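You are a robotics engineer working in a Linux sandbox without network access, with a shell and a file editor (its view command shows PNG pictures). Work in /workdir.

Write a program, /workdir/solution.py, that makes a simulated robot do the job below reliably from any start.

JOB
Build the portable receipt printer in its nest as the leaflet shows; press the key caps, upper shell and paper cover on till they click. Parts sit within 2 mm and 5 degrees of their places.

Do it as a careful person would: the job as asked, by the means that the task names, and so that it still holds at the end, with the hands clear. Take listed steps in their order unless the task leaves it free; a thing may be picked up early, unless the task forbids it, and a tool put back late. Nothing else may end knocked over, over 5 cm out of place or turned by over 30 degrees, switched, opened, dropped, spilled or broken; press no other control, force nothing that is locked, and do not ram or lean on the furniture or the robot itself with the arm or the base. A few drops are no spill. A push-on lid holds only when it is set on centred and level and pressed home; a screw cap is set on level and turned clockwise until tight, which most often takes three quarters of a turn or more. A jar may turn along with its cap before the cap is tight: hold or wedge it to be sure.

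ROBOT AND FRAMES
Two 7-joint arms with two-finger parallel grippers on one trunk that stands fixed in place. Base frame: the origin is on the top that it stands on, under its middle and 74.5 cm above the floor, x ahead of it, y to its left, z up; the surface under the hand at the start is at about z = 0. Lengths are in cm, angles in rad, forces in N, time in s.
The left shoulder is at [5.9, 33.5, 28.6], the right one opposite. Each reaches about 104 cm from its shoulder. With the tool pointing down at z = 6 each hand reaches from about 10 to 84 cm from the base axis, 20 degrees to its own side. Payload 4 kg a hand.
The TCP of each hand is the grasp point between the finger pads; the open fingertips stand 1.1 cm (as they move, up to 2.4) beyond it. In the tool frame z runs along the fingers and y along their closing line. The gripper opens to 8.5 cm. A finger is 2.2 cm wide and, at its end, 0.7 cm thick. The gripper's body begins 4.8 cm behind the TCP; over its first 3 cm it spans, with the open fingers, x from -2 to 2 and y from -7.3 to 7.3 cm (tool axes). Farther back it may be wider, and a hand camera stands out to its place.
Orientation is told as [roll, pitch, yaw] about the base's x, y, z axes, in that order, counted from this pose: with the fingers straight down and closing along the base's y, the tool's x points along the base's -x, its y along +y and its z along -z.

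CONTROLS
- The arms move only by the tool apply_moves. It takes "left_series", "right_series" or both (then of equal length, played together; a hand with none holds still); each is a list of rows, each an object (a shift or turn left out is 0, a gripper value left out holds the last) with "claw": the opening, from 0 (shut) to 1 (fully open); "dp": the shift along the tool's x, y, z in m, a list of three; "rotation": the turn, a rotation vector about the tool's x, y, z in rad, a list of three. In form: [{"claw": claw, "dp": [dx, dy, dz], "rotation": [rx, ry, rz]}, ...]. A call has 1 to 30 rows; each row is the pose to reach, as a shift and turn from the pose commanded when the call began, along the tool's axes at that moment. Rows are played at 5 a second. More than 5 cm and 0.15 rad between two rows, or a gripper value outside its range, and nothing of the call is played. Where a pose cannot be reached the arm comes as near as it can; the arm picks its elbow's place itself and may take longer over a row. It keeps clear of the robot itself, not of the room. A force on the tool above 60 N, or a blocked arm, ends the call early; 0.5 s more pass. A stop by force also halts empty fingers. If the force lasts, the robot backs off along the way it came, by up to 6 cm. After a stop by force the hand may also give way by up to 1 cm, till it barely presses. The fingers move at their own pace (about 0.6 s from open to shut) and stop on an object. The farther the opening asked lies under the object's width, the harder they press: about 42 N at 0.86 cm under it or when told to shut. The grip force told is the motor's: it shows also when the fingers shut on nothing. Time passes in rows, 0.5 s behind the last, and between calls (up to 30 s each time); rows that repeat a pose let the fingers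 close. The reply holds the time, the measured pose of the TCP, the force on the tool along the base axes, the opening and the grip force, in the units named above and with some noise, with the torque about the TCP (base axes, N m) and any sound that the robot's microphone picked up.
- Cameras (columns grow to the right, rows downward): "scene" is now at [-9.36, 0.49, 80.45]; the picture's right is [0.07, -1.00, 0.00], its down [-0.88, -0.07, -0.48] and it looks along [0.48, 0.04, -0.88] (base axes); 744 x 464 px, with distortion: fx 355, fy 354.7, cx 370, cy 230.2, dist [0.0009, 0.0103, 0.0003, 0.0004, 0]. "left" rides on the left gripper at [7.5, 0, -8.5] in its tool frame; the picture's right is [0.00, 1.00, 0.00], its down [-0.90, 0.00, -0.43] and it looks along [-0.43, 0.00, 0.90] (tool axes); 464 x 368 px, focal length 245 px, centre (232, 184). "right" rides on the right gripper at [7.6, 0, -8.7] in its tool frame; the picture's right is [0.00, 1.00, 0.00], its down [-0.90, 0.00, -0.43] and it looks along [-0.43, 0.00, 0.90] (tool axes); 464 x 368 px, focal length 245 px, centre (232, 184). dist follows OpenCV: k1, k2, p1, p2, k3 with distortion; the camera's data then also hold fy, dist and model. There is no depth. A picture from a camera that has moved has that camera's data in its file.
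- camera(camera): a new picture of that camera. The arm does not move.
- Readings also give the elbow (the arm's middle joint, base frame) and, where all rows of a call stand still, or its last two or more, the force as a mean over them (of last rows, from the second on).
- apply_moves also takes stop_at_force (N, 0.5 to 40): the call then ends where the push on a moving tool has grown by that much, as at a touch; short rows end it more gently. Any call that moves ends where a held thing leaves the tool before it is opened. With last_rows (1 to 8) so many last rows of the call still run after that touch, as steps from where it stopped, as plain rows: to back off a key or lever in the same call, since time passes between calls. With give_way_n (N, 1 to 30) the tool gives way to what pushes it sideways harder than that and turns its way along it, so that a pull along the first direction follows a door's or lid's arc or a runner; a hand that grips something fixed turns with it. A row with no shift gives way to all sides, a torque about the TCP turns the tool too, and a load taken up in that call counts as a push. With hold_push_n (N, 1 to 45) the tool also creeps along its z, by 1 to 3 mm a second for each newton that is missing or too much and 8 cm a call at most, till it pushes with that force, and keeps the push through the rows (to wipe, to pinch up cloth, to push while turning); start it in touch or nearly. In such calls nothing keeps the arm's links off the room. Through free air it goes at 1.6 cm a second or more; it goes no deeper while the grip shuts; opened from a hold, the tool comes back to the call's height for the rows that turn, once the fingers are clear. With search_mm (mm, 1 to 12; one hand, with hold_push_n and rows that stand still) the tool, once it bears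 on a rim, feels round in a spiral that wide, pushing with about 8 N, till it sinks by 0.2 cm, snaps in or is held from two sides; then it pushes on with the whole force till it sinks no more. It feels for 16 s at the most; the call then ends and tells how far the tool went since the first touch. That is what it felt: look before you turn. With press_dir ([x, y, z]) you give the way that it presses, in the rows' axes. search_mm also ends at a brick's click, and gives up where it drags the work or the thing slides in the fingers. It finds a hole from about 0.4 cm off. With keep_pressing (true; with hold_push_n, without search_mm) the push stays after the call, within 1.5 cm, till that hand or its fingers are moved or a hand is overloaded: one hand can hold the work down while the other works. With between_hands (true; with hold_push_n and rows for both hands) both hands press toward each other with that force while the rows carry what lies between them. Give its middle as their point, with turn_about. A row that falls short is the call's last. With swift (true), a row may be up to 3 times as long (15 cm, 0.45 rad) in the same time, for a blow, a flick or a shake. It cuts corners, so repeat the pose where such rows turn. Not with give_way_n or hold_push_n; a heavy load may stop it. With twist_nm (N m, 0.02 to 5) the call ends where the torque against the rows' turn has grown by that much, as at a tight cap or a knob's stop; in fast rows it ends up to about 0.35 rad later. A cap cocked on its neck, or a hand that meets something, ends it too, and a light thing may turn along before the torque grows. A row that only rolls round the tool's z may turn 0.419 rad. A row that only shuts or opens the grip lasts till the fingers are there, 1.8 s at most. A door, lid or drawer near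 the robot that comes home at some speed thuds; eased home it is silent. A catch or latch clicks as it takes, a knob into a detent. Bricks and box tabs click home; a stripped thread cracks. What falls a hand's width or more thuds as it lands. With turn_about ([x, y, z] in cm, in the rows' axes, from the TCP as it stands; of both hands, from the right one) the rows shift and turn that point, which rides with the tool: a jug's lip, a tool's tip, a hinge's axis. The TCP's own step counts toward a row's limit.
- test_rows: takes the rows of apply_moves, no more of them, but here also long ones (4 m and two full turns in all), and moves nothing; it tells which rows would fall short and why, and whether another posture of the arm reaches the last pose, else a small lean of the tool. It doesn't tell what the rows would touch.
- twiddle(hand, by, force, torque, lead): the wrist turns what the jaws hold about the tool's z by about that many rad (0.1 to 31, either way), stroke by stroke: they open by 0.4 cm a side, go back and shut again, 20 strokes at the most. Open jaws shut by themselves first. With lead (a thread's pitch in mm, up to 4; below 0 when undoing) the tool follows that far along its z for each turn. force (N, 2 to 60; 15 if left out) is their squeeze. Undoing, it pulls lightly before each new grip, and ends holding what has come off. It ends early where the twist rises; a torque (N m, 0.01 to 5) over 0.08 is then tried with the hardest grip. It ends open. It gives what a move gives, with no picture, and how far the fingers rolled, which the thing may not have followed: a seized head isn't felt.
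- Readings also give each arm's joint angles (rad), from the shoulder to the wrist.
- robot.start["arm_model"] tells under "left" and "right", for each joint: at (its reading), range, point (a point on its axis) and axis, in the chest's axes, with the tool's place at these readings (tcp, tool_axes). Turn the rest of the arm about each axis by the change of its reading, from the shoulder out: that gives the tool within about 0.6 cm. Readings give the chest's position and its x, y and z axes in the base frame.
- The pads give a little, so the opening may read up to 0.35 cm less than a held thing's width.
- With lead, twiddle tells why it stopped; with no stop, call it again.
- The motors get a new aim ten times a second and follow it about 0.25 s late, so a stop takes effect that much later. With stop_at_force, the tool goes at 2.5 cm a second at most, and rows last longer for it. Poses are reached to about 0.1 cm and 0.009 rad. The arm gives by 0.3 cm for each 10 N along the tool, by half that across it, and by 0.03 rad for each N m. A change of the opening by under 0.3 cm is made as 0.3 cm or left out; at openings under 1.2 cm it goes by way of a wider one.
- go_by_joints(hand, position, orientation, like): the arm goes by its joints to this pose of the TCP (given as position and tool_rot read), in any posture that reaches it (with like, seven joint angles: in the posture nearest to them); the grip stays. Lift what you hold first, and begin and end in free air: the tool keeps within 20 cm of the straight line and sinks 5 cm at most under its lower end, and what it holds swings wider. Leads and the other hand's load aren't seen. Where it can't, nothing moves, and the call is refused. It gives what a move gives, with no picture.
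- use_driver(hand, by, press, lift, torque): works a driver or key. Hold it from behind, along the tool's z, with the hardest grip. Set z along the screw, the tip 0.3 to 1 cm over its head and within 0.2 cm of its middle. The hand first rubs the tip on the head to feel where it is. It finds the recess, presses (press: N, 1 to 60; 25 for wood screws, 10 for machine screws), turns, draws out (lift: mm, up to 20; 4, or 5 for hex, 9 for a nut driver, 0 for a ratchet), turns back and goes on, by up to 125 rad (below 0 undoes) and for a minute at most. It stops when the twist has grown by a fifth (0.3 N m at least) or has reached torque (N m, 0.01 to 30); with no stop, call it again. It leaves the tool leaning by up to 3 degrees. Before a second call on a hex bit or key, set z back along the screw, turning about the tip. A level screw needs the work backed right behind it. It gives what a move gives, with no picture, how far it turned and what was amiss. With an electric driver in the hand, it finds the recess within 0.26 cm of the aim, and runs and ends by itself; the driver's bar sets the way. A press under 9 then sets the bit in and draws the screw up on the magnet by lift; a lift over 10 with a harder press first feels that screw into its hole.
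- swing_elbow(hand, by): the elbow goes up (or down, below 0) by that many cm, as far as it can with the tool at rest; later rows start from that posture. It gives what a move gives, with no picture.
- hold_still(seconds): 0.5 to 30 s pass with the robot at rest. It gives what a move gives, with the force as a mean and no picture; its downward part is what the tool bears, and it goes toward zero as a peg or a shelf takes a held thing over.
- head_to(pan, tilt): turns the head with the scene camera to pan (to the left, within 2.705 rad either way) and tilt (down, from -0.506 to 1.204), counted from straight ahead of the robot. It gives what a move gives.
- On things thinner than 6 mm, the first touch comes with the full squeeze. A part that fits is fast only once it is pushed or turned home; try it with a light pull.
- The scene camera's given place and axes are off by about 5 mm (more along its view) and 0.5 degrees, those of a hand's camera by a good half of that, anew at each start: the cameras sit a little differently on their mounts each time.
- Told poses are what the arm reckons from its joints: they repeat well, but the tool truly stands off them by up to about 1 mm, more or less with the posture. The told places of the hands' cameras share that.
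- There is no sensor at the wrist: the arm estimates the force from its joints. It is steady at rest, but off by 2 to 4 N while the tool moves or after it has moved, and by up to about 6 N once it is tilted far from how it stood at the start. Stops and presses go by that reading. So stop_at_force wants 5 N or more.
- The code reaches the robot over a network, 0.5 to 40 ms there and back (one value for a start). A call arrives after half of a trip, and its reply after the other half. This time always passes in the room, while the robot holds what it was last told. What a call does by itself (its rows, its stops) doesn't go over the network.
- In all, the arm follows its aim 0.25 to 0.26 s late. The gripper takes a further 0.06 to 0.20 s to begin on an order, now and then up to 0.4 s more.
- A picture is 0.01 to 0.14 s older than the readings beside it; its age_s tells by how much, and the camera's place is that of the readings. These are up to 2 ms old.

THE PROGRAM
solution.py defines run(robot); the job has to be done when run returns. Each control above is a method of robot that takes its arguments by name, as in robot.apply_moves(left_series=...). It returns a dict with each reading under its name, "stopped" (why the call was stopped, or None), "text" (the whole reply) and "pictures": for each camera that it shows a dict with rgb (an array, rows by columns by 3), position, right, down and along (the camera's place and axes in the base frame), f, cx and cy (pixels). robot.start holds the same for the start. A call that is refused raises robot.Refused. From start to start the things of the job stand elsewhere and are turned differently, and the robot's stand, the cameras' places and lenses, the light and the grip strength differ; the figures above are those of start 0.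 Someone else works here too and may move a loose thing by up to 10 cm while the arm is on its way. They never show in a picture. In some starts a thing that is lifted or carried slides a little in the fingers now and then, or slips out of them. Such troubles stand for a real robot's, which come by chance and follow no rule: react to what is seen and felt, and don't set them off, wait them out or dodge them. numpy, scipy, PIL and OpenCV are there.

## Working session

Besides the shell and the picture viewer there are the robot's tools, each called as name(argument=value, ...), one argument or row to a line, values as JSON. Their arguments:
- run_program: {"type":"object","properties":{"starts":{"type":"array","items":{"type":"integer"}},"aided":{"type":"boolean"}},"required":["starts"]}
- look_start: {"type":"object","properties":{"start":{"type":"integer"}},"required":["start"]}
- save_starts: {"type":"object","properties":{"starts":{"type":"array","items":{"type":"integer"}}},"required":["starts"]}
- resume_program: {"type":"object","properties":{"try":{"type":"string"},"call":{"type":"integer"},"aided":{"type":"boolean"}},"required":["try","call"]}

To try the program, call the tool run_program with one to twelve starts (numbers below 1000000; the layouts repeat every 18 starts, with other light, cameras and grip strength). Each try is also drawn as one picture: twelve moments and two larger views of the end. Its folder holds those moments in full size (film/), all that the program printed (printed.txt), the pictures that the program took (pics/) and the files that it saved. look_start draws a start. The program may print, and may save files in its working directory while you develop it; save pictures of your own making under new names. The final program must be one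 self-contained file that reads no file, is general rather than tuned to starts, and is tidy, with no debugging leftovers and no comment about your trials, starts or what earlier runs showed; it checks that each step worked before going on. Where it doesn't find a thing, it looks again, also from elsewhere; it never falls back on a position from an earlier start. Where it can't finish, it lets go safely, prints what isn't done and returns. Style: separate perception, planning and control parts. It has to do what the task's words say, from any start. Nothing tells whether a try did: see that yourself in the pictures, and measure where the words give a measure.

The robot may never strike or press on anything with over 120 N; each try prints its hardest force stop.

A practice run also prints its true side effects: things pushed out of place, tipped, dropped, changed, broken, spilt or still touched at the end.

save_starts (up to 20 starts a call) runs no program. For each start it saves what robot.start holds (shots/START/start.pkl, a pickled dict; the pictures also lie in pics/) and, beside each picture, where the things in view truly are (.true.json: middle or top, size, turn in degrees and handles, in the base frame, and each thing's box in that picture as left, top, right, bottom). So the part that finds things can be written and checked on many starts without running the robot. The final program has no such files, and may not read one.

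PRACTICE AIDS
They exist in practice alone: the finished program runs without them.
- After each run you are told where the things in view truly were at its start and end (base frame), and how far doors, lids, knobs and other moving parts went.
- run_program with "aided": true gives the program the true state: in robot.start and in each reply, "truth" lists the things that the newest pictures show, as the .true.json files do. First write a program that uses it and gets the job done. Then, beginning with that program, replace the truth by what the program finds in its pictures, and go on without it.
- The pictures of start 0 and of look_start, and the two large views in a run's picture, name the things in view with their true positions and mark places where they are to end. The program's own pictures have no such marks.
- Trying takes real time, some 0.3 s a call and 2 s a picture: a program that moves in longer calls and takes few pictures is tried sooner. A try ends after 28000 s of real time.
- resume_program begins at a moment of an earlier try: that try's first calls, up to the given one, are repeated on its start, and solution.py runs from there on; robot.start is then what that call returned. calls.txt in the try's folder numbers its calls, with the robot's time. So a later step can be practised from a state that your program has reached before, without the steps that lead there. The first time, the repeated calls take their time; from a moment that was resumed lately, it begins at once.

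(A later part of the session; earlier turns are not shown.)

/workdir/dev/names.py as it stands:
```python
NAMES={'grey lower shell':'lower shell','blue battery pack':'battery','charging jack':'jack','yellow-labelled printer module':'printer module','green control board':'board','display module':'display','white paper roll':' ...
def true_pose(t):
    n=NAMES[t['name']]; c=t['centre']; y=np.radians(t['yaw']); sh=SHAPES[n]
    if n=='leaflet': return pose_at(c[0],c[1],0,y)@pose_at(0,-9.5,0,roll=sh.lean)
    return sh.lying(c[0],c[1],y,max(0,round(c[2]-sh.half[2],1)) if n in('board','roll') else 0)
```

```bash
cd /workdir; cat src/d_plan.py
```

```text
# ======================================================================== planning

UPPER_ARM, FOREARM, WRIST_TO_TCP = 42.1, 31.5, 31.0
CRUISE = 6.6            # the fingers and what they hold travel at least this high

# How a part is taken: the tool's pose in the part's frame, the opening to come with, where the tool takes it
# and where it puts it. `goal` is the part's pose there; `final` tells whether that is its seat.
Plan = namedtuple("Plan", "cost side grip hold opening pick goal final")
# A part in the hand, with its pose in the tool frame.
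Load = namedtuple("Load", "name pose grip")


def box_gap(boxes, pose, shape, place):
    """The least gap between boxes that stand at `pose` and a thing at `place`."""
    centres, halves = boxes
    relative = inverse(pose) @ place
    turn = relative[:3, :3] if shape.fold else np.eye(3)
    offsets = placed(relative, shape.centres)[None] - centres[:, None]
    own = np.abs(offsets) - halves[:, None] - (shape.halves @ np.abs(turn).T)[None]
    other = np.abs(offsets @ turn) - shape.halves[None] - (halves @ np.abs(turn))[:, None]
    return np.maximum(own.max(-1), other.max(-1)).min()


def thing_gap(name, pose, other, place):
    return box_gap((SHAPES[name].centres, SHAPES[name].halves), pose, SHAPES[other], place)


def sphere_gaps(spheres, shape, place):
    """For each set of spheres (rows of x, y, z, radius), the least gap to a thing."""
    outside = np.abs(placed(inverse(place), spheres[..., :3])[..., None, :] - shape.centres) - shape.halves
    return (np.linalg.norm(np.maximum(outside, 0), axis=-1) - spheres[..., 3:]).min((-1, -2))


def mutual_gaps(spheres, others):
    distances = np.linalg.norm(spheres[..., None, :3] - others[:, :3], axis=-1)
    return (distances - spheres[..., 3:] - others[:, 3]).min((-1, -2))


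def beads(a, b, radius, count):
    """Spheres along the line from a to b."""
    centres = np.moveaxis(np.linspace(np.asarray(a, float), np.asarray(b, float), count), 0, -2)
    return np.concatenate([centres, np.full(centres.shape[:-1] + (1,), radius)], -1)


TRUNK = np.concatenate([beads((-10, 0, 1), (0, 0, 2.5), 4.8, 3), beads((-9, 0, 8.5), (4.8, 0, 9.5), 3.0, 7),
                        beads((-1.5, 0, 12), (-15, 0, 62), 2.3, 20)])


def hand_spheres(opening, load=None):
    """Spheres round the hand, in the tool frame, and round its load."""
    w = opening / 2
    spheres = [(-1, 0, -11, 4.6), (0, 0, -17, 4.6), (0, 0, -24, 4.4), (7.4, 0, -10.5, 3.8)]
    for s in (-1, 1):
        spheres += [(0, s * (w + 0.5), 0.8, 1.6), (0, s * (w + 1.3), -2.4, 2.5), (0, s * (3.6 + 0.22 * w), -6.6, 3.1),
                    (6.3, s * 2.2, -15.4, 3.4)]
    if load:
        shape = SHAPES[load.name]
        radius = max(shape.half[2], 0.4 * shape.half[:2].max())
        for corner in CORNERS[::2]:
            spheres.append((*placed(load.pose, shape.middle + corner * np.maximum(shape.half - 0.7 * radius, 0)), radius))
    return np.array(spheres, float)


class Limb:
    """An arm's geometry with its elbow up.

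    A polar pose holds the wrist's bearing and distance from the arm's foot, the TCP's height, the tool's yaw
    from that bearing (its winding, which can't pass through 0 or a full turn), and its pitch and roll.
    """

    def __init__(self, start, side):
        points = np.array(start["arm_model"][side]["point"]) @ np.array(start["chest axes"]) + start["chest position"]
        self.shoulder = np.r_[points[0, :2], points[1, 2]]
        self.column = np.concatenate([beads(self.shoulder * [1, 1, 0], self.shoulder, 4.8, 9), [[*self.shoulder, 6.0]]])

    def polar(self, tool):
        x, y, _ = tool[:3, 3] - WRIST_TO_TCP * tool[:3, 2] - self.shoulder
        roll, pitch, yaw = Rotation.from_matrix((tool @ FINGERS_DOWN)[:3, :3]).as_euler("xyz")
        return np.array([np.arctan2(y, x), np.hypot(x, y), tool[2, 3], (yaw - np.arctan2(y, x)) % (2 * PI), pitch, roll])

    def tools(self, polar):
        bearing, distance, height, winding, pitch, roll = np.atleast_2d(polar).T
        tools = np.tile(np.eye(4), (len(bearing), 1, 1))
        tools[:, :3, :3] = Rotation.from_euler("xyz", np.c_[roll, pitch, bearing + winding]).as_matrix() @ FINGERS_DOWN[:3, :3]
        wrist = self.shoulder[:2] + distance[:, None] * np.c_[np.cos(bearing), np.sin(bearing)]
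        tools[:, :3, 3] = np.c_[wrist + WRIST_TO_TCP * tools[:, :2, 2], height]
        return tools

    def spans(self, tools):
        return tools[..., :3, 3] - WRIST_TO_TCP * tools[..., :3, 2] - self.shoulder

    def slack(self, tools):
        """How far the wrist is from the nearest and the farthest that it can be from the shoulder."""
        length = np.linalg.norm(self.spans(tools), axis=-1)
        return np.minimum(length - 24.6, 72.3 - length)

    def elbows(self, tools):
        span = self.spans(tools)
        length = np.linalg.norm(span, axis=-1, keepdims=True)
        along = np.minimum((UPPER_ARM ** 2 - FOREARM ** 2 + length ** 2) / (2 * length), UPPER_ARM)
        upward = unit([0, 0, 1] - unit(span) * unit(span)[..., 2:])
        return self.shoulder + unit(span) * along + upward * np.sqrt(UPPER_ARM ** 2 - along ** 2)

    def lean(self, tools):
        """How far the elbow is ahead of the shoulder. With the upper arm upright, the joints may wind up."""
        return ((self.elbows(tools) - self.shoulder)[..., :2] * unit(self.spans(tools)[..., :2])).sum(-1)

    def spheres(self, tools, hand, elbow=None):
        """Spheres round the hand and the moving links, for each of the tool's poses."""
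        span, elbow = self.spans(tools), self.elbows(tools) if elbow is None else elbow
        centres = np.einsum("...ij,kj->...ki", tools[..., :3, :3], hand[:, :3]) + tools[..., None, :3, 3]
        radii = np.broadcast_to(hand[:, 3:], centres.shape[:-1] + (1,))
        return np.concatenate([np.concatenate([centres, radii], -1), beads(self.shoulder + span, elbow, 5.0, 7),
                               beads(elbow, 0.85 * self.shoulder + 0.15 * np.asarray(elbow), 5.6, 7)], -2)

    def rows(self, corners):
        """Tool poses along the polar corners, each within a row's length of the one before."""
        dense = np.concatenate([np.linspace(a, b, 120) for a, b in zip(corners, corners[1:])])
        tools = self.tools(dense)
        shifts = np.linalg.norm(np.diff(tools[:, :3, 3], axis=0), axis=1)
        turns = Rotation.from_matrix(tools[:-1, :3, :3].transpose(0, 2, 1) @ tools[1:, :3, :3]).magnitude()
        way = np.r_[0, np.cumsum(np.maximum(shifts / 4.6, turns / 0.135) + 1e-9)]
        marks = np.linspace(0, way[-1], int(way[-1]) + 2)[1:]
        return self.tools(np.stack([np.interp(marks, way, column) for column in dense.T], 1))


class Planner:
    """Chooses grips, places and ways that are clear of the things on the bench and of the robot."""

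    def __init__(self, start, things):
        self.things = things
        self.limbs = {side: Limb(start, side) for side in SIDES}

    # ---- clearance

    def room_gaps(self, spheres):
        gaps = np.full(spheres.shape[:-2], 50.0)
        for name in set(TALL) & set(self.things):
            gaps = np.minimum(gaps, sphere_gaps(spheres, SHAPES[name], self.things[name]))
        return np.minimum(gaps, self.wall_gaps(spheres))

    def wall_gaps(self, spheres):
        if "leaflet" not in self.things:
            return np.full(spheres.shape[:-2], 50.0)
        leaflet = self.things["leaflet"]
        return sphere_gaps(spheres, WALL, pose_at(*leaflet[:2, 3], yaw=heading(leaflet)))

    def body_gaps(self, side, spheres, other_arm=None):
        body = [TRUNK, self.limbs[other_side(side)].column] + ([] if other_arm is None else [other_arm])
        return np.minimum(mutual_gaps(spheres, np.concatenate(body)), mutual_gaps(spheres[..., :-14, :], self.limbs[side].column))

    def bench_gap(self, boxes, pose, skip, reach=16.0):
        """The least gap between boxes at `pose` and the things on the bench, but for the one to skip."""
        gaps = [box_gap(boxes, pose, SHAPES[name], place) for name, place in self.things.items() if name != skip
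                and np.linalg.norm((placed(place, SHAPES[name].middle) - pose[:3, 3])[:2]) < reach + SHAPES[name].radius]
        return min(gaps, default=10.0)

    def strain(self, side, tool, opening):
        """What it costs an arm to work at this pose and above it; infinite where it can't."""
        limb = self.limbs[side]
        tools = np.array([tool, raised(tool, CRUISE)])
        slack = limb.slack(tools).min()
        bearing, _, _, winding, _, _ = limb.polar(tool)
        if slack < 0 or abs(bearing) > 2.9:
            return np.inf
        spheres = limb.spheres(tools, hand_spheres(opening))
        body, wall = self.body_gaps(side, spheres).min(), self.wall_gaps(spheres).min()
        if body < 0 or wall < 0.5:
            return np.inf
        return (shortfall(slack, 3, 1.5) + shortfall(body, 4, 3) + shortfall(wall, 10, 2)
                + shortfall(PI - abs(winding - PI), 0.45, 4) + 0.008 * np.linalg.norm(limb.spans(tool)))

    # ---- grips

    def holds(self, name, tilts=(0.0,)):
        """The part's grips, each with its cost and the tool's pose in the part's frame."""
        shape = SHAPES[name]
        for (rank, grip), flip, tilt in product(enumerate(shape.grips), (0, PI)[:1 + (shape.fold == 1)], tilts):
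            tip = pose_at(grip.x, grip.y, grip.tip, grip.direction - PI / 2 + flip, tilt)
            if tilt:
                tip[2, 3] = max(grip.tip - 0.4, 0.1) + 1.1 * abs(np.sin(tilt)) if grip.tip > 0 else grip.tip
            yield 0.5 * rank + 5 * abs(tilt), grip, tip @ FINGERS_DOWN @ pose_at(z=-fingertip(grip.width))

    def stands(self, name, pose, side, grip, hold, spares, least=0.2):
        """Where the tool can hold a part that lies at `pose`: (cost, the part's pose, opening), the cheapest first."""
        found = []
        for turn in SHAPES[name].turns:
            tool = pose @ turn @ hold
            if tool[2, 3] - fingertip(grip.width) < 0.04:
                continue
            strain = self.strain(side, tool, grip.width)
            for spare in spares if np.isfinite(strain) else ():
                opening = min(grip.width + spare, FULL_OPENING)
                gap = self.bench_gap(hand_boxes(opening), tool, name)
                if gap > least:
                    found.append((strain + shortfall(gap, 0.9, 2.5) + 0.6 * (spares[0] - spare), pose @ turn, opening))
        return sorted(found, key=first)

    def seat_of(self, name):
        seat = SHAPES[name].seat
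        return raised(self.things[seat.host] @ seat.pose, seat.slide)

    def picks(self, name, pose, side, grip, hold):
        """Where the tool can take a part. Inside the printer the fingers have little room."""
        found = self.stands(name, pose, side, grip, hold, (1.8, 1.0))
        if not found and np.linalg.norm(pose[:2, 3] - self.things["nest"][:2, 3]) < 7:
            return self.stands(name, pose, side, grip, hold, (0.6,), -0.2)
        return found

    def swing(self, side, tool, other_tool):
        return abs(self.limbs[side].polar(tool)[3] - self.limbs[side].polar(other_tool)[3])

    def direct(self, name, pose):
        """Plans that take the part from `pose` straight to its seat."""
        plans = []
        for side, (cost, grip, hold) in product(SIDES, self.holds(name)):
            picks = self.picks(name, pose, side, grip, hold) if grip.fitting else []
            puts = self.stands(name, self.seat_of(name), side, grip, hold, (0.5,), -0.1) if picks else []
            for (pick_cost, part, opening), (put_cost, goal, _) in product(picks[:12], puts[:8]):
                total = cost + pick_cost + put_cost + 0.15 * self.swing(side, part @ hold, goal @ hold)
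                plans.append(Plan(total, side, grip, hold, opening, part @ hold, goal, True))
        return plans

    def free_spots(self, name, is_bare):
        """Places on the bare bench with room for the part and the fingers, the nearest to the nest first."""
        nest, radius = self.things["nest"][:3, 3], SHAPES[name].radius
        points = np.c_[pixel_grid((-42, -42), (43, 43), 3).reshape(-1, 2) + nest[:2], np.zeros(29 ** 2)]
        spheres = np.c_[points, np.full(len(points), radius)][:, None]
        gaps = np.min([sphere_gaps(spheres, SHAPES[n], pose) for n, pose in self.things.items() if n != name]
                      + [mutual_gaps(spheres, np.concatenate([TRUNK, *(limb.column for limb in self.limbs.values())])) - 5,
                         self.room_gaps(spheres + [0, 0, 0, 6])], axis=0)
        nearest = np.min([np.linalg.norm(points - limb.shoulder * [1, 1, 0], axis=1) for limb in self.limbs.values()], axis=0)
        spots = []
        for k in np.argsort(shortfall(gaps, 5, 60) + np.linalg.norm(points - nest, axis=1) + 20 * (nearest < 27)):
            if gaps[k] > 1.5 and all(np.linalg.norm(points[k] - spot) > 6 for spot in spots) and is_bare(points[k], radius + 1):
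                spots.append(points[k])
        return spots[:10]

    def stops(self, name, is_bare, due):
        """Poses for a part on the bench, each with its cost. One that is due must be able to go on to its seat."""
        shape = SHAPES[name]
        for rank, spot in enumerate(self.free_spots(name, is_bare)):
            for yaw in np.arange(0, 2 * PI / shape.fold, PI / 4) if shape.fold else [0.0]:
                pose = shape.lying(*spot[:2], yaw, 0.0)
                onward = min((plan.cost for plan in self.direct(name, pose)), default=np.inf) if due else 0.0
                if np.isfinite(onward):
                    yield onward + 0.2 * rank, pose

    def via_bench(self, name, picks, is_bare, due):
        """Completes plans that end with the part in the hand: it is set down at a handy place."""
        plans = []
        for onward, stop in self.stops(name, is_bare, due) if picks else ():
            for plan in picks:
                for put_cost, goal, _ in self.stands(name, stop, plan.side, plan.grip, plan.hold, (1.0,))[:2]:
                    swing = self.swing(plan.side, plan.pick, goal @ plan.hold)
                    plans.append(plan._replace(cost=plan.cost + put_cost + onward + 0.15 * swing, goal=goal))
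            if len(plans) > 24 * len(picks):
                break
        return plans

    def staged(self, name, is_bare, due):
        """Plans that take the part by any grip, if need be with the tool tilted, and set it down at a handier place."""
        picks = [Plan(cost + stand[0], side, grip, hold, stand[2], stand[1] @ hold, None, False)
                 for side, (cost, grip, hold) in product(SIDES, self.holds(name, (0.0, 0.25, -0.25, 0.5, -0.5)))
                 for stand in self.picks(name, self.things[name], side, grip, hold)[:4]]
        return self.via_bench(name, sorted(picks, key=first)[:8], is_bare, due)

    def neighbours(self, name, loose):
        """The loose parts with their gaps to this one or to its seat, the closest first."""
        gaps = [(min(thing_gap(name, pose, other, self.things[other]) for pose in (self.things[name], self.seat_of(name))), other)
                for other in loose if other != name]
        return sorted(gaps)

    # ---- viewpoints

    def viewpoints(self, side, point, height, winding):
        """Tool poses from which the hand's camera sees a point of the bench, with their costs; best near `winding`."""
        found = []
        for yaw, offset in product(np.arange(12) * PI / 6, (0.0, -6.0, 4.0, -10.0)):
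            tool = pose_at(*point[:2], height, yaw) @ FINGERS_DOWN @ pose_at(x=offset)
            limb = self.limbs[side]
            room = self.room_gaps(limb.spheres(tool, hand_spheres(FULL_OPENING)))
            cost = (self.strain(side, tool, FULL_OPENING) + shortfall(room, 6, 6) + shortfall(limb.lean(tool), 9, 4)
                    + 0.25 * abs(offset) + abs(limb.polar(tool)[3] - winding))
            if np.isfinite(cost) and room > 1.5:
                found.append((cost, tool))
        return sorted(found, key=first)

    def sweep(self, point):
        """Points all over the work area, the nearest to the given one first."""
        points = np.c_[pixel_grid((-45, -45), (46, 46), 15).reshape(-1, 2), np.zeros(49)]
        points = placed(self.things["nest"], points[np.linalg.norm(points, axis=1) < 51])
        points = points[self.room_gaps(np.c_[points, np.ones(len(points))][:, None]) > 2]
        return points[np.argsort(np.linalg.norm(points - point, axis=1))]

    # ---- ways

    def ways(self, side, start, goal, hand, floor, other_arm):
        """Clear ways between two polar poses, as tool poses, with the TCP above `floor` between them; simplest first."""
        limb = self.limbs[side]

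        def margins(tools):
            spheres = limb.spheres(tools, hand)
            return np.array([limb.slack(tools), limb.lean(tools) - 7, self.body_gaps(side, spheres, other_arm) - 3.0,
                             self.room_gaps(spheres) - 2.0])

        allowed = np.minimum(margins(limb.tools([start, goal])).min(1) - 0.3, 0)
        choices = product((0, 5, 11, 20, 30), (None, 29, 23, 36, 48, 58), (None, start[3], goal[3], PI, PI / 2, 1.5 * PI))
        for lift, distance, winding in sorted(choices, key=lambda c: c[0] / 8 + (c[1] is not None) + 1.2 * (c[2] is not None)):
            ends = np.array([start, goal])
            ends[:, 2] = np.maximum(ends[:, 2], floor + lift)
            middle = ends.copy()
            if distance is not None:
                middle[:, 1], middle[:, 2] = distance, ends[:, 2].max()
            if winding is not None:
                middle[:, 3] = winding
            tools = limb.rows([start, ends[0], middle[0], middle[1], ends[1], goal])
            if (margins(tools).min(1) >= allowed).all():
                yield tools

    def parking(self, side, now, busy):
        """Polar poses for an idle arm that are clear of the room and of the `busy` spheres, the handiest first."""
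        limb = self.limbs[side]
        polar = np.array([(bearing, distance, height, np.clip(now[3], 1.0, 2 * PI - 1.0), 0, 0)
                          for bearing in np.arange(-2.8, 2.81, 0.2) for distance, height in ((32, 13), (24, 10.5), (40, 24))])
        spheres = limb.spheres(limb.tools(polar), hand_spheres(FULL_OPENING))
        gaps = np.minimum(self.room_gaps(spheres) - 2, self.body_gaps(side, spheres))
        costs = shortfall(mutual_gaps(spheres, busy), 16, 20) + shortfall(gaps, 8, 8) + 0.7 * np.abs(polar[:, 0] - now[0])
        return [polar[k] for k in np.argsort(costs) if gaps[k] > 2]


def other_side(side):
    return SIDES[1 - SIDES.index(side)]


def shortfall(value, wanted, weight):
    """A cost that grows from 0 to `weight` as the value falls from what is wanted to 0."""
    return weight * np.maximum(1 - value / wanted, 0) ** 2
```

```bash
cd /workdir; cat src/e_control.py; cat dev/tail.py; cat dev/mk.sh
```

```text
# ======================================================================== control

class Arm:
    """Moves one arm and takes pictures with its camera. `readings` is shared with the other arm."""

    def __init__(self, robot, side, limb, readings):
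        self.robot, self.side, self.limb, self.readings = robot, side, limb, readings
        self.mount = inverse(self.tool) @ told_camera(robot.start["pictures"][side])
        self.load = None
        self.clicks = 0

    def reading(self, name):
        return np.array(self.readings[f"{self.side}_{name}"], float)

    @property
    def tool(self):
        roll, pitch, yaw = self.reading("tool_rot")
        return pose_at(*self.reading("position"), yaw, pitch, roll) @ FINGERS_DOWN

    @property
    def opening(self):
        return float(self.reading("opening"))

    @property
    def sense(self):
        return 1 if self.side == "left" else -1

    @property
    def polar(self):
        """The arm's polar pose, with the winding counted as its last joint has it."""
        polar = self.limb.polar(self.tool)
        by_joint = PI - self.sense * self.reading("joint angles")[6]
        polar[3] = by_joint + wrapped(polar[3] - by_joint)
        return polar

    @property
    def spheres(self):
        return self.limb.spheres(self.tool, hand_spheres(self.opening, self.load), self.reading("elbow"))

    @property
    def floor(self):
        """The least height at which the TCP travels."""
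        lowest = placed(self.load.pose, SHAPES[self.load.name].corners)[:, 2].max() if self.load else 0.0
        return CRUISE + max(fingertip(0), lowest)

    def above(self, tool):
        return raised(tool, max(self.floor - tool[2, 3], 3.0))

    def series(self, steps):
        """The rows for (pose, opening) steps, with turns that go on growing past half a turn."""
        rows, turn = [], np.zeros(3)
        for pose, opening in steps:
            twist = twist_between(self.tool, pose)
            turn = min((twist[3:] + 2 * PI * k * unit(twist[3:]) for k in (0, -1)), key=lambda t: np.linalg.norm(t - turn))
            if np.linalg.norm(turn) > 5.2:
                break
            rows.append({"dp": (twist[:3] / 100).tolist(), "rotation": turn.tolist()})
            if opening is not None:
                rows[-1]["claw"] = float(np.clip(opening / FULL_OPENING, 0, 1))
        return {f"{self.side}_series": rows}

    def order(self, control, **arguments):
        """Calls one of the robot's controls. Tells whether it ran to its end."""
        try:
            reply = control(**arguments)
        except self.robot.Refused as refusal:
            raise Trouble(f"the {self.side} arm refused a move ({refusal})") from None
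        self.readings.update(reply)
        self.clicks += "snap" in reply["text"].partition("heard")[2]
        return not reply["stopped"] and "out of reach" not in reply["text"]

    def play(self, steps, **options):
        """Goes through (pose, opening) steps. Tells whether it got to the last one without a stop."""
        return all(self.order(self.robot.apply_moves, **self.series(steps[done:done + 30]), **options)
                   for done in range(0, len(steps), 30))

    def can_play(self, steps):
        try:
            reply = self.robot.test_rows(**self.series(steps[::-1][::len(steps) // 30 + 1][::-1]))
        except self.robot.Refused:
            return True
        return "every row is in reach" in reply["text"]

    def go(self, *legs, **options):
        """Goes straight along each leg: (pose, longest step) or (pose, longest step, opening)."""
        steps, pose = [], self.tool
        for goal, step, *opening in legs:
            twist = twist_between(pose, goal)
            count = int(max(np.linalg.norm(twist[:3]) / step, np.linalg.norm(twist[3:]) / 0.135)) + 1
            steps += [(twisted(pose, twist * (k + 1) / count), opening[0] if opening else None) for k in range(count)]
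            pose = goal
        return self.play(steps, **options)

    def rise(self):
        """Goes straight up to the travelling height."""
        if self.tool[2, 3] < self.floor - 0.3:
            self.go((raised(self.tool, 1.2), 0.6), (self.above(self.tool), 2.5))

    def set_opening(self, opening):
        return self.play([(self.tool, opening)] * 2)

    def push(self, force, **options):
        self.play([(self.tool, None)] * (2 if options else 6), hold_push_n=force, **options)

    def raise_elbow(self):
        try:
            self.order(self.robot.swing_elbow, hand=self.side, by=30)
        except Trouble:
            pass

    def unwind(self):
        """Gets the upper arm out of a twisted posture, with the tool at a safe height. Tells whether there was one."""
        if abs(self.reading("joint angles")[2]) < 1.25:
            return False
        self.go((raised(self.tool, max(self.floor + 8 - self.tool[2, 3], 0)), 3))
        bearing, winding = self.polar[[0, 3]]
        like = [-self.sense * bearing, 0.4, 0.0, 1.6, 0.0, 1.3, self.sense * (PI - winding)]
        return self.order(self.robot.go_by_joints, hand=self.side, position=self.reading("position").tolist(),
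                          orientation=self.reading("tool_rot").tolist(), like=[float(angle) for angle in like])

    def look(self):
        view = View(self.robot.camera(camera=self.side)["pictures"][self.side], self.tool @ self.mount)
        view.hide_fingers(self.tool, self.opening)
        view.balance(self.tool[:3, 3], 20)
        return view


class Mover:
    """Takes the two arms about the room along the planner's ways."""

    def __init__(self, robot, planner):
        self.planner = planner
        readings = dict(robot.start)
        self.arms = {side: Arm(robot, side, planner.limbs[side], readings) for side in SIDES}

    def travel(self, arm, goal, opening=None, then=()):
        """Takes a clear way to the goal, if the arm can also reach the poses that follow."""
        for _ in range(2):
            hand = hand_spheres(max(arm.opening, opening or 0), arm.load)
            ways = self.planner.ways(arm.side, arm.polar, arm.limb.polar(goal), hand, arm.floor,
                                     self.arms[other_side(arm.side)].spheres)
            for way in islice(ways, 0, 9, 2):
                if arm.can_play([(tool, opening) for tool in (*way, *then)]):
                    return arm.play([(tool, opening) for tool in (*way, way[-1])])
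            if not arm.unwind():
                break
        return False

    def make_room(self, arm, tools):
        """Parks the other arm, unless it is clear already of this one's work at and between the poses."""
        idle = self.arms[other_side(arm.side)]
        polar = [arm.polar] + [arm.limb.polar(tool) for tool in tools]
        sweep = np.concatenate([np.linspace(a, b, 6) for a, b in zip(polar, polar[1:])])
        busy = arm.limb.spheres(arm.limb.tools(sweep), hand_spheres(FULL_OPENING)).reshape(-1, 4)
        if mutual_gaps(idle.spheres, busy) < 9:
            self.park(idle, busy)

    def park(self, arm, busy):
        return any(self.travel(arm, arm.limb.tools(polar)[0]) for polar in self.planner.parking(arm.side, arm.polar, busy)[:5])

    def visit(self, arm, tool, then=(), later=()):
        """Takes an open, empty hand to a pose, with the other arm out of its way there and at the `later` poses."""
        self.make_room(arm, [tool, *later])
        return self.travel(arm, tool, FULL_OPENING, then)

    def withdraw(self, point):
        """Takes both hands well away from a point of the bench."""
        for arm in self.arms.values():
            if np.linalg.norm(arm.tool[:2, 3] - point[:2]) < 30:
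                self.park(arm, beads(point, point + [0, 0, 40], 14, 4))


# ------------------------------------------------------------------------ dev harness
import pickle, os, time, traceback
np.set_printoptions(precision=2, suppress=True, linewidth=200)
exec(open('/workdir/dev/names.py').read())
CFG = {}
exec(open('/workdir/dev/cfg.py').read(), CFG)
LOG = open('log.txt', 'w')
def log(*a):
    print(*a, file=LOG, flush=True)
class Spy:
    def __init__(s, r):
        s.r = r; s.start = r.start; s.Refused = r.Refused; s.n = CFG.get('CALL', 0); s.truth = {}; s.pics = 0; s.last = dict(r.start); s.note(r.start)
    def note(s, rep):
        for t in rep.get('truth') or []:
            s.truth[NAMES.get(t['name'], t['name'])] = t
    def __getattr__(s, k):
        def call(**kw):
            s.n += 1
            try: rep = getattr(s.r, k)(**kw)
            except s.r.Refused as e: log('  [%d] REFUSED' % s.n, k, str(e)[:300]); raise
            s.note(rep); s.last.update({a: b for a, b in rep.items() if a != 'pictures'})
            if k in ('apply_moves', 'swing_elbow', 'go_by_joints'):
                side = kw.get('hand') or ('left' if 'left_series' in kw else 'right'); rows = kw.get(side + '_series', ())
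                extra = [l for l in rep['text'].splitlines() if not l.startswith(('left_', 'right_', 'clock', 'chest', 'head', 'stopped in')) and 'joints allow a turn' not in l]
                j = rep[side + '_joint angles']
                log('  [%d] %.1f %s %s %s' % (s.n, rep['clock'], side[0], 'n%d' % len(rows) if rows else k, ' '.join('%s=%s' % (a[:5], b) for a, b in kw.items() if 'series' not in a and rows)), rep[side + '_position'], 'yaw %.2f' % rep[side + '_tool_rot'][2], 'F', rep[side + '_wrist_force'], 'o', rep[side + '_opening'], 'j %.1f %.1f %.1f %.1f' % (j[0], j[1], j[2], j[6]), (rep['stopped'] or '').split('; the commanded')[0].replace('the force on the tool changed by as much as was asked', 'FORCE'), ' | '.join(extra)[:400])
            elif k == 'test_rows':
                if 'every row' not in rep['text']: log('  [%d] test' % s.n, rep['text'][:200].replace('\n', ' '))
            elif k == 'camera':
                s.pic = rep['pictures'][kw['camera']]; s.seen = rep.get('truth'); log('  [%d] picture %s #%d' % (s.n, kw['camera'], len(VIEWS))); s.pics += 1
            else: log('  [%d]' % s.n, k, kw)
            return rep
        return call
VIEWS = []
def shape_name(shape): return [n for n in SHAPES if SHAPES[n] is shape][0]
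def vs_truth(n, pose):
    t = JOB.spy.truth.get(n); sh = SHAPES[n]
    if not t: return ''
    return 'vs truth %s %.1f%s' % (placed(pose, sh.middle) - t['centre'], np.degrees(wrapped((heading(pose) - np.radians(t['yaw'])) * sh.fold) / max(sh.fold, 1)), ' tilt %d' % t['tilt'] if t.get('tilt') and n != 'roll' else '')
_fit = fit; DEPTH = [0]
def fit(view, shape, guess, *a, **k):
    f = _fit(view, shape, guess, *a, **k)
    if DEPTH[0] or not hasattr(view, 'rec'): return f
    n = shape_name(shape); d = twist_between(guess, f.pose)
    log('      fit %s q%.2f n%d' % (n, f.quality, f.count), d[:3], np.degrees(d[3:]).round(1), vs_truth(n, f.pose), '| guess', vs_truth(n, guess)[9:])
    view.rec['fits'].append((n, guess, f.pose, f.quality, [(shape_name(s), p) for s, p in (a[0] if a else ())], a[1:]))
    return f
_best_fit = best_fit
def best_fit(view, shape, *a, **k):
    DEPTH[0] += 1
    try: f = _best_fit(view, shape, *a, **k)
    finally: DEPTH[0] -= 1
    n = shape_name(shape); log('      best %s q%.2f n%d' % (n, f.quality, f.count), f.pose[:3, 3], vs_truth(n, f.pose) if f.count else '')
    return f
_calibrate = calibrate
def calibrate(views, shape, *a):
    r = _calibrate(views, shape, *a); log('      calibrated on', shape_name(shape), r[0][:3], np.degrees(r[0][3:]), 'q%.2f' % r[1].quality, r[1].pose[:3, 3], '%.1f' % np.degrees(heading(r[1].pose))); return r
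_look = Arm.look
def look(arm, *a, **k):
    v = _look(arm, *a, **k)
    v.rec = dict(pic=JOB.spy.pic, side=arm.side, tool=arm.tool, opening=arm.opening, mount=arm.mount, load=arm.load and (arm.load[0], arm.load[1], tuple(arm.load[2])), things=dict(JOB.things), seated=list(JOB.seated), truth=JOB.spy.seen, fits=[], call=JOB.spy.n, step=getattr(JOB, 'step', None))
    VIEWS.append(v.rec); return v
Arm.look = look
def show(x):
    if isinstance(x, Plan): return '%s cost %.1f grip %s open %.1f tilt %.2f final %s' % (x.side, x.cost, np.round(x.grip[:5], 2), x.opening, np.arccos(min(1, -x.pick[2, 2])), x.final)
    return x if isinstance(x, str) else x.side if isinstance(x, Arm) else str(x) if isinstance(x, np.ndarray) and x.shape == (3,) else ''
def traced(cls, name):
    f = getattr(cls, name)
    def g(self, *a, **k):
        log('%s %s' % (name, ' '.join(map(show, a))))
        try: return f(self, *a, **k)
        except Trouble as t:
            if not hasattr(t, 'told'): t.told = 1; log('   TROUBLE in', name, t)
            raise
    setattr(cls, name, g)
for _c, _ns in ((Job, 'next_part approach take insert set_down let_go free_hands press_home'), (Lookout, 'calibrate find view_of look_round'), (Mover, 'park withdraw')):
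    for _n in _ns.split(): traced(_c, _n)
_ro = Lookout.read_overview
def read_overview(self, *a):
    t = time.process_time(); old = set(self.things); _ro(self, *a); log('overview %.0fs' % (time.process_time() - t))
    for n in SEARCH_ORDER:
        if n not in old: log('     ', n, self.things[n][:2, 3] if n in self.things else 'MISSING', vs_truth(n, self.things[n]) if n in self.things else '', len(self.leads.get(n, ())))
Lookout.read_overview = read_overview
_li = Job.lower_into
def lower_into(self, arm, put):
    r = _li(self, arm, put); d = twist_between(put, arm.tool); log('      lowered', r, d[:3], np.degrees(d[3:]).round(1)); return r
Job.lower_into = lower_into
_mount = Job.mount
def mount(self, name):
    if name in self.seated: return
    self.step = name; L = self.lookout
    pickle.dump(dict(things=self.things, seated=self.seated, mounts={s: a.mount for s, a in self.arms.items()}, busy=self.busy_side, start={k: self.spy.start[k] for k in ('arm_model', 'chest axes', 'chest position')}, sure=L.sure, leads=L.leads, overview={k: v for k, v in L.overview.__dict__.items() if k not in ('known_slopes', 'rgb')}), open('state_%d.pkl' % self.spy.n, 'wb'))
    log('==== %s at call %d' % (name, self.spy.n))
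    if name == CFG.get('STOP'): raise SystemExit
    return _mount(self, name)
Job.mount = mount
if CFG.get('RESUME'):
    ST = pickle.load(open(CFG['RESUME'], 'rb'))
    def survey(self):
        self.things.update(ST['things']); self.seated += ST['seated']; JOB.busy_side = ST['busy']; self.sure |= ST['sure']; self.leads = ST['leads']
        self.overview = View.__new__(View); self.overview.__dict__.update(ST['overview'])
        for s, a in JOB.arms.items(): a.mount = ST['mounts'][s]
    Lookout.survey = survey
if CFG.get('PATCH'): exec(open(CFG['PATCH']).read())
def run(robot):
    global JOB
    spy = Spy(robot)
    if CFG.get('RESUME'):
        now = spy.start if 'left_position' in spy.start else robot.hold_still(seconds=0.5)
        spy.start = dict(now, **ST['start']); spy.start['pictures'] = pickle.load(open('/workdir/shots/1/start.pkl', 'rb'))['pictures']
    JOB = Job(spy); JOB.spy = spy
    try: JOB.run()
    except SystemExit: pass
    except Exception: traceback.print_exc(); log(traceback.format_exc())
    finally:
        pickle.dump(VIEWS, open('views.pkl', 'wb')); log('END seated', len(JOB.seated), 'clock', spy.last.get('clock'), 'pics', spy.pics, 'cpu %.0f' % time.process_time())
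#!/bin/bash
cd /workdir
if [ "$1" = final ]; then cat src/[a-f]_*.py > solution.py; else cat src/[a-f]_*.py dev/tail.py > solution.py; fi
python3 -m py_compile solution.py && wc -l solution.py
```

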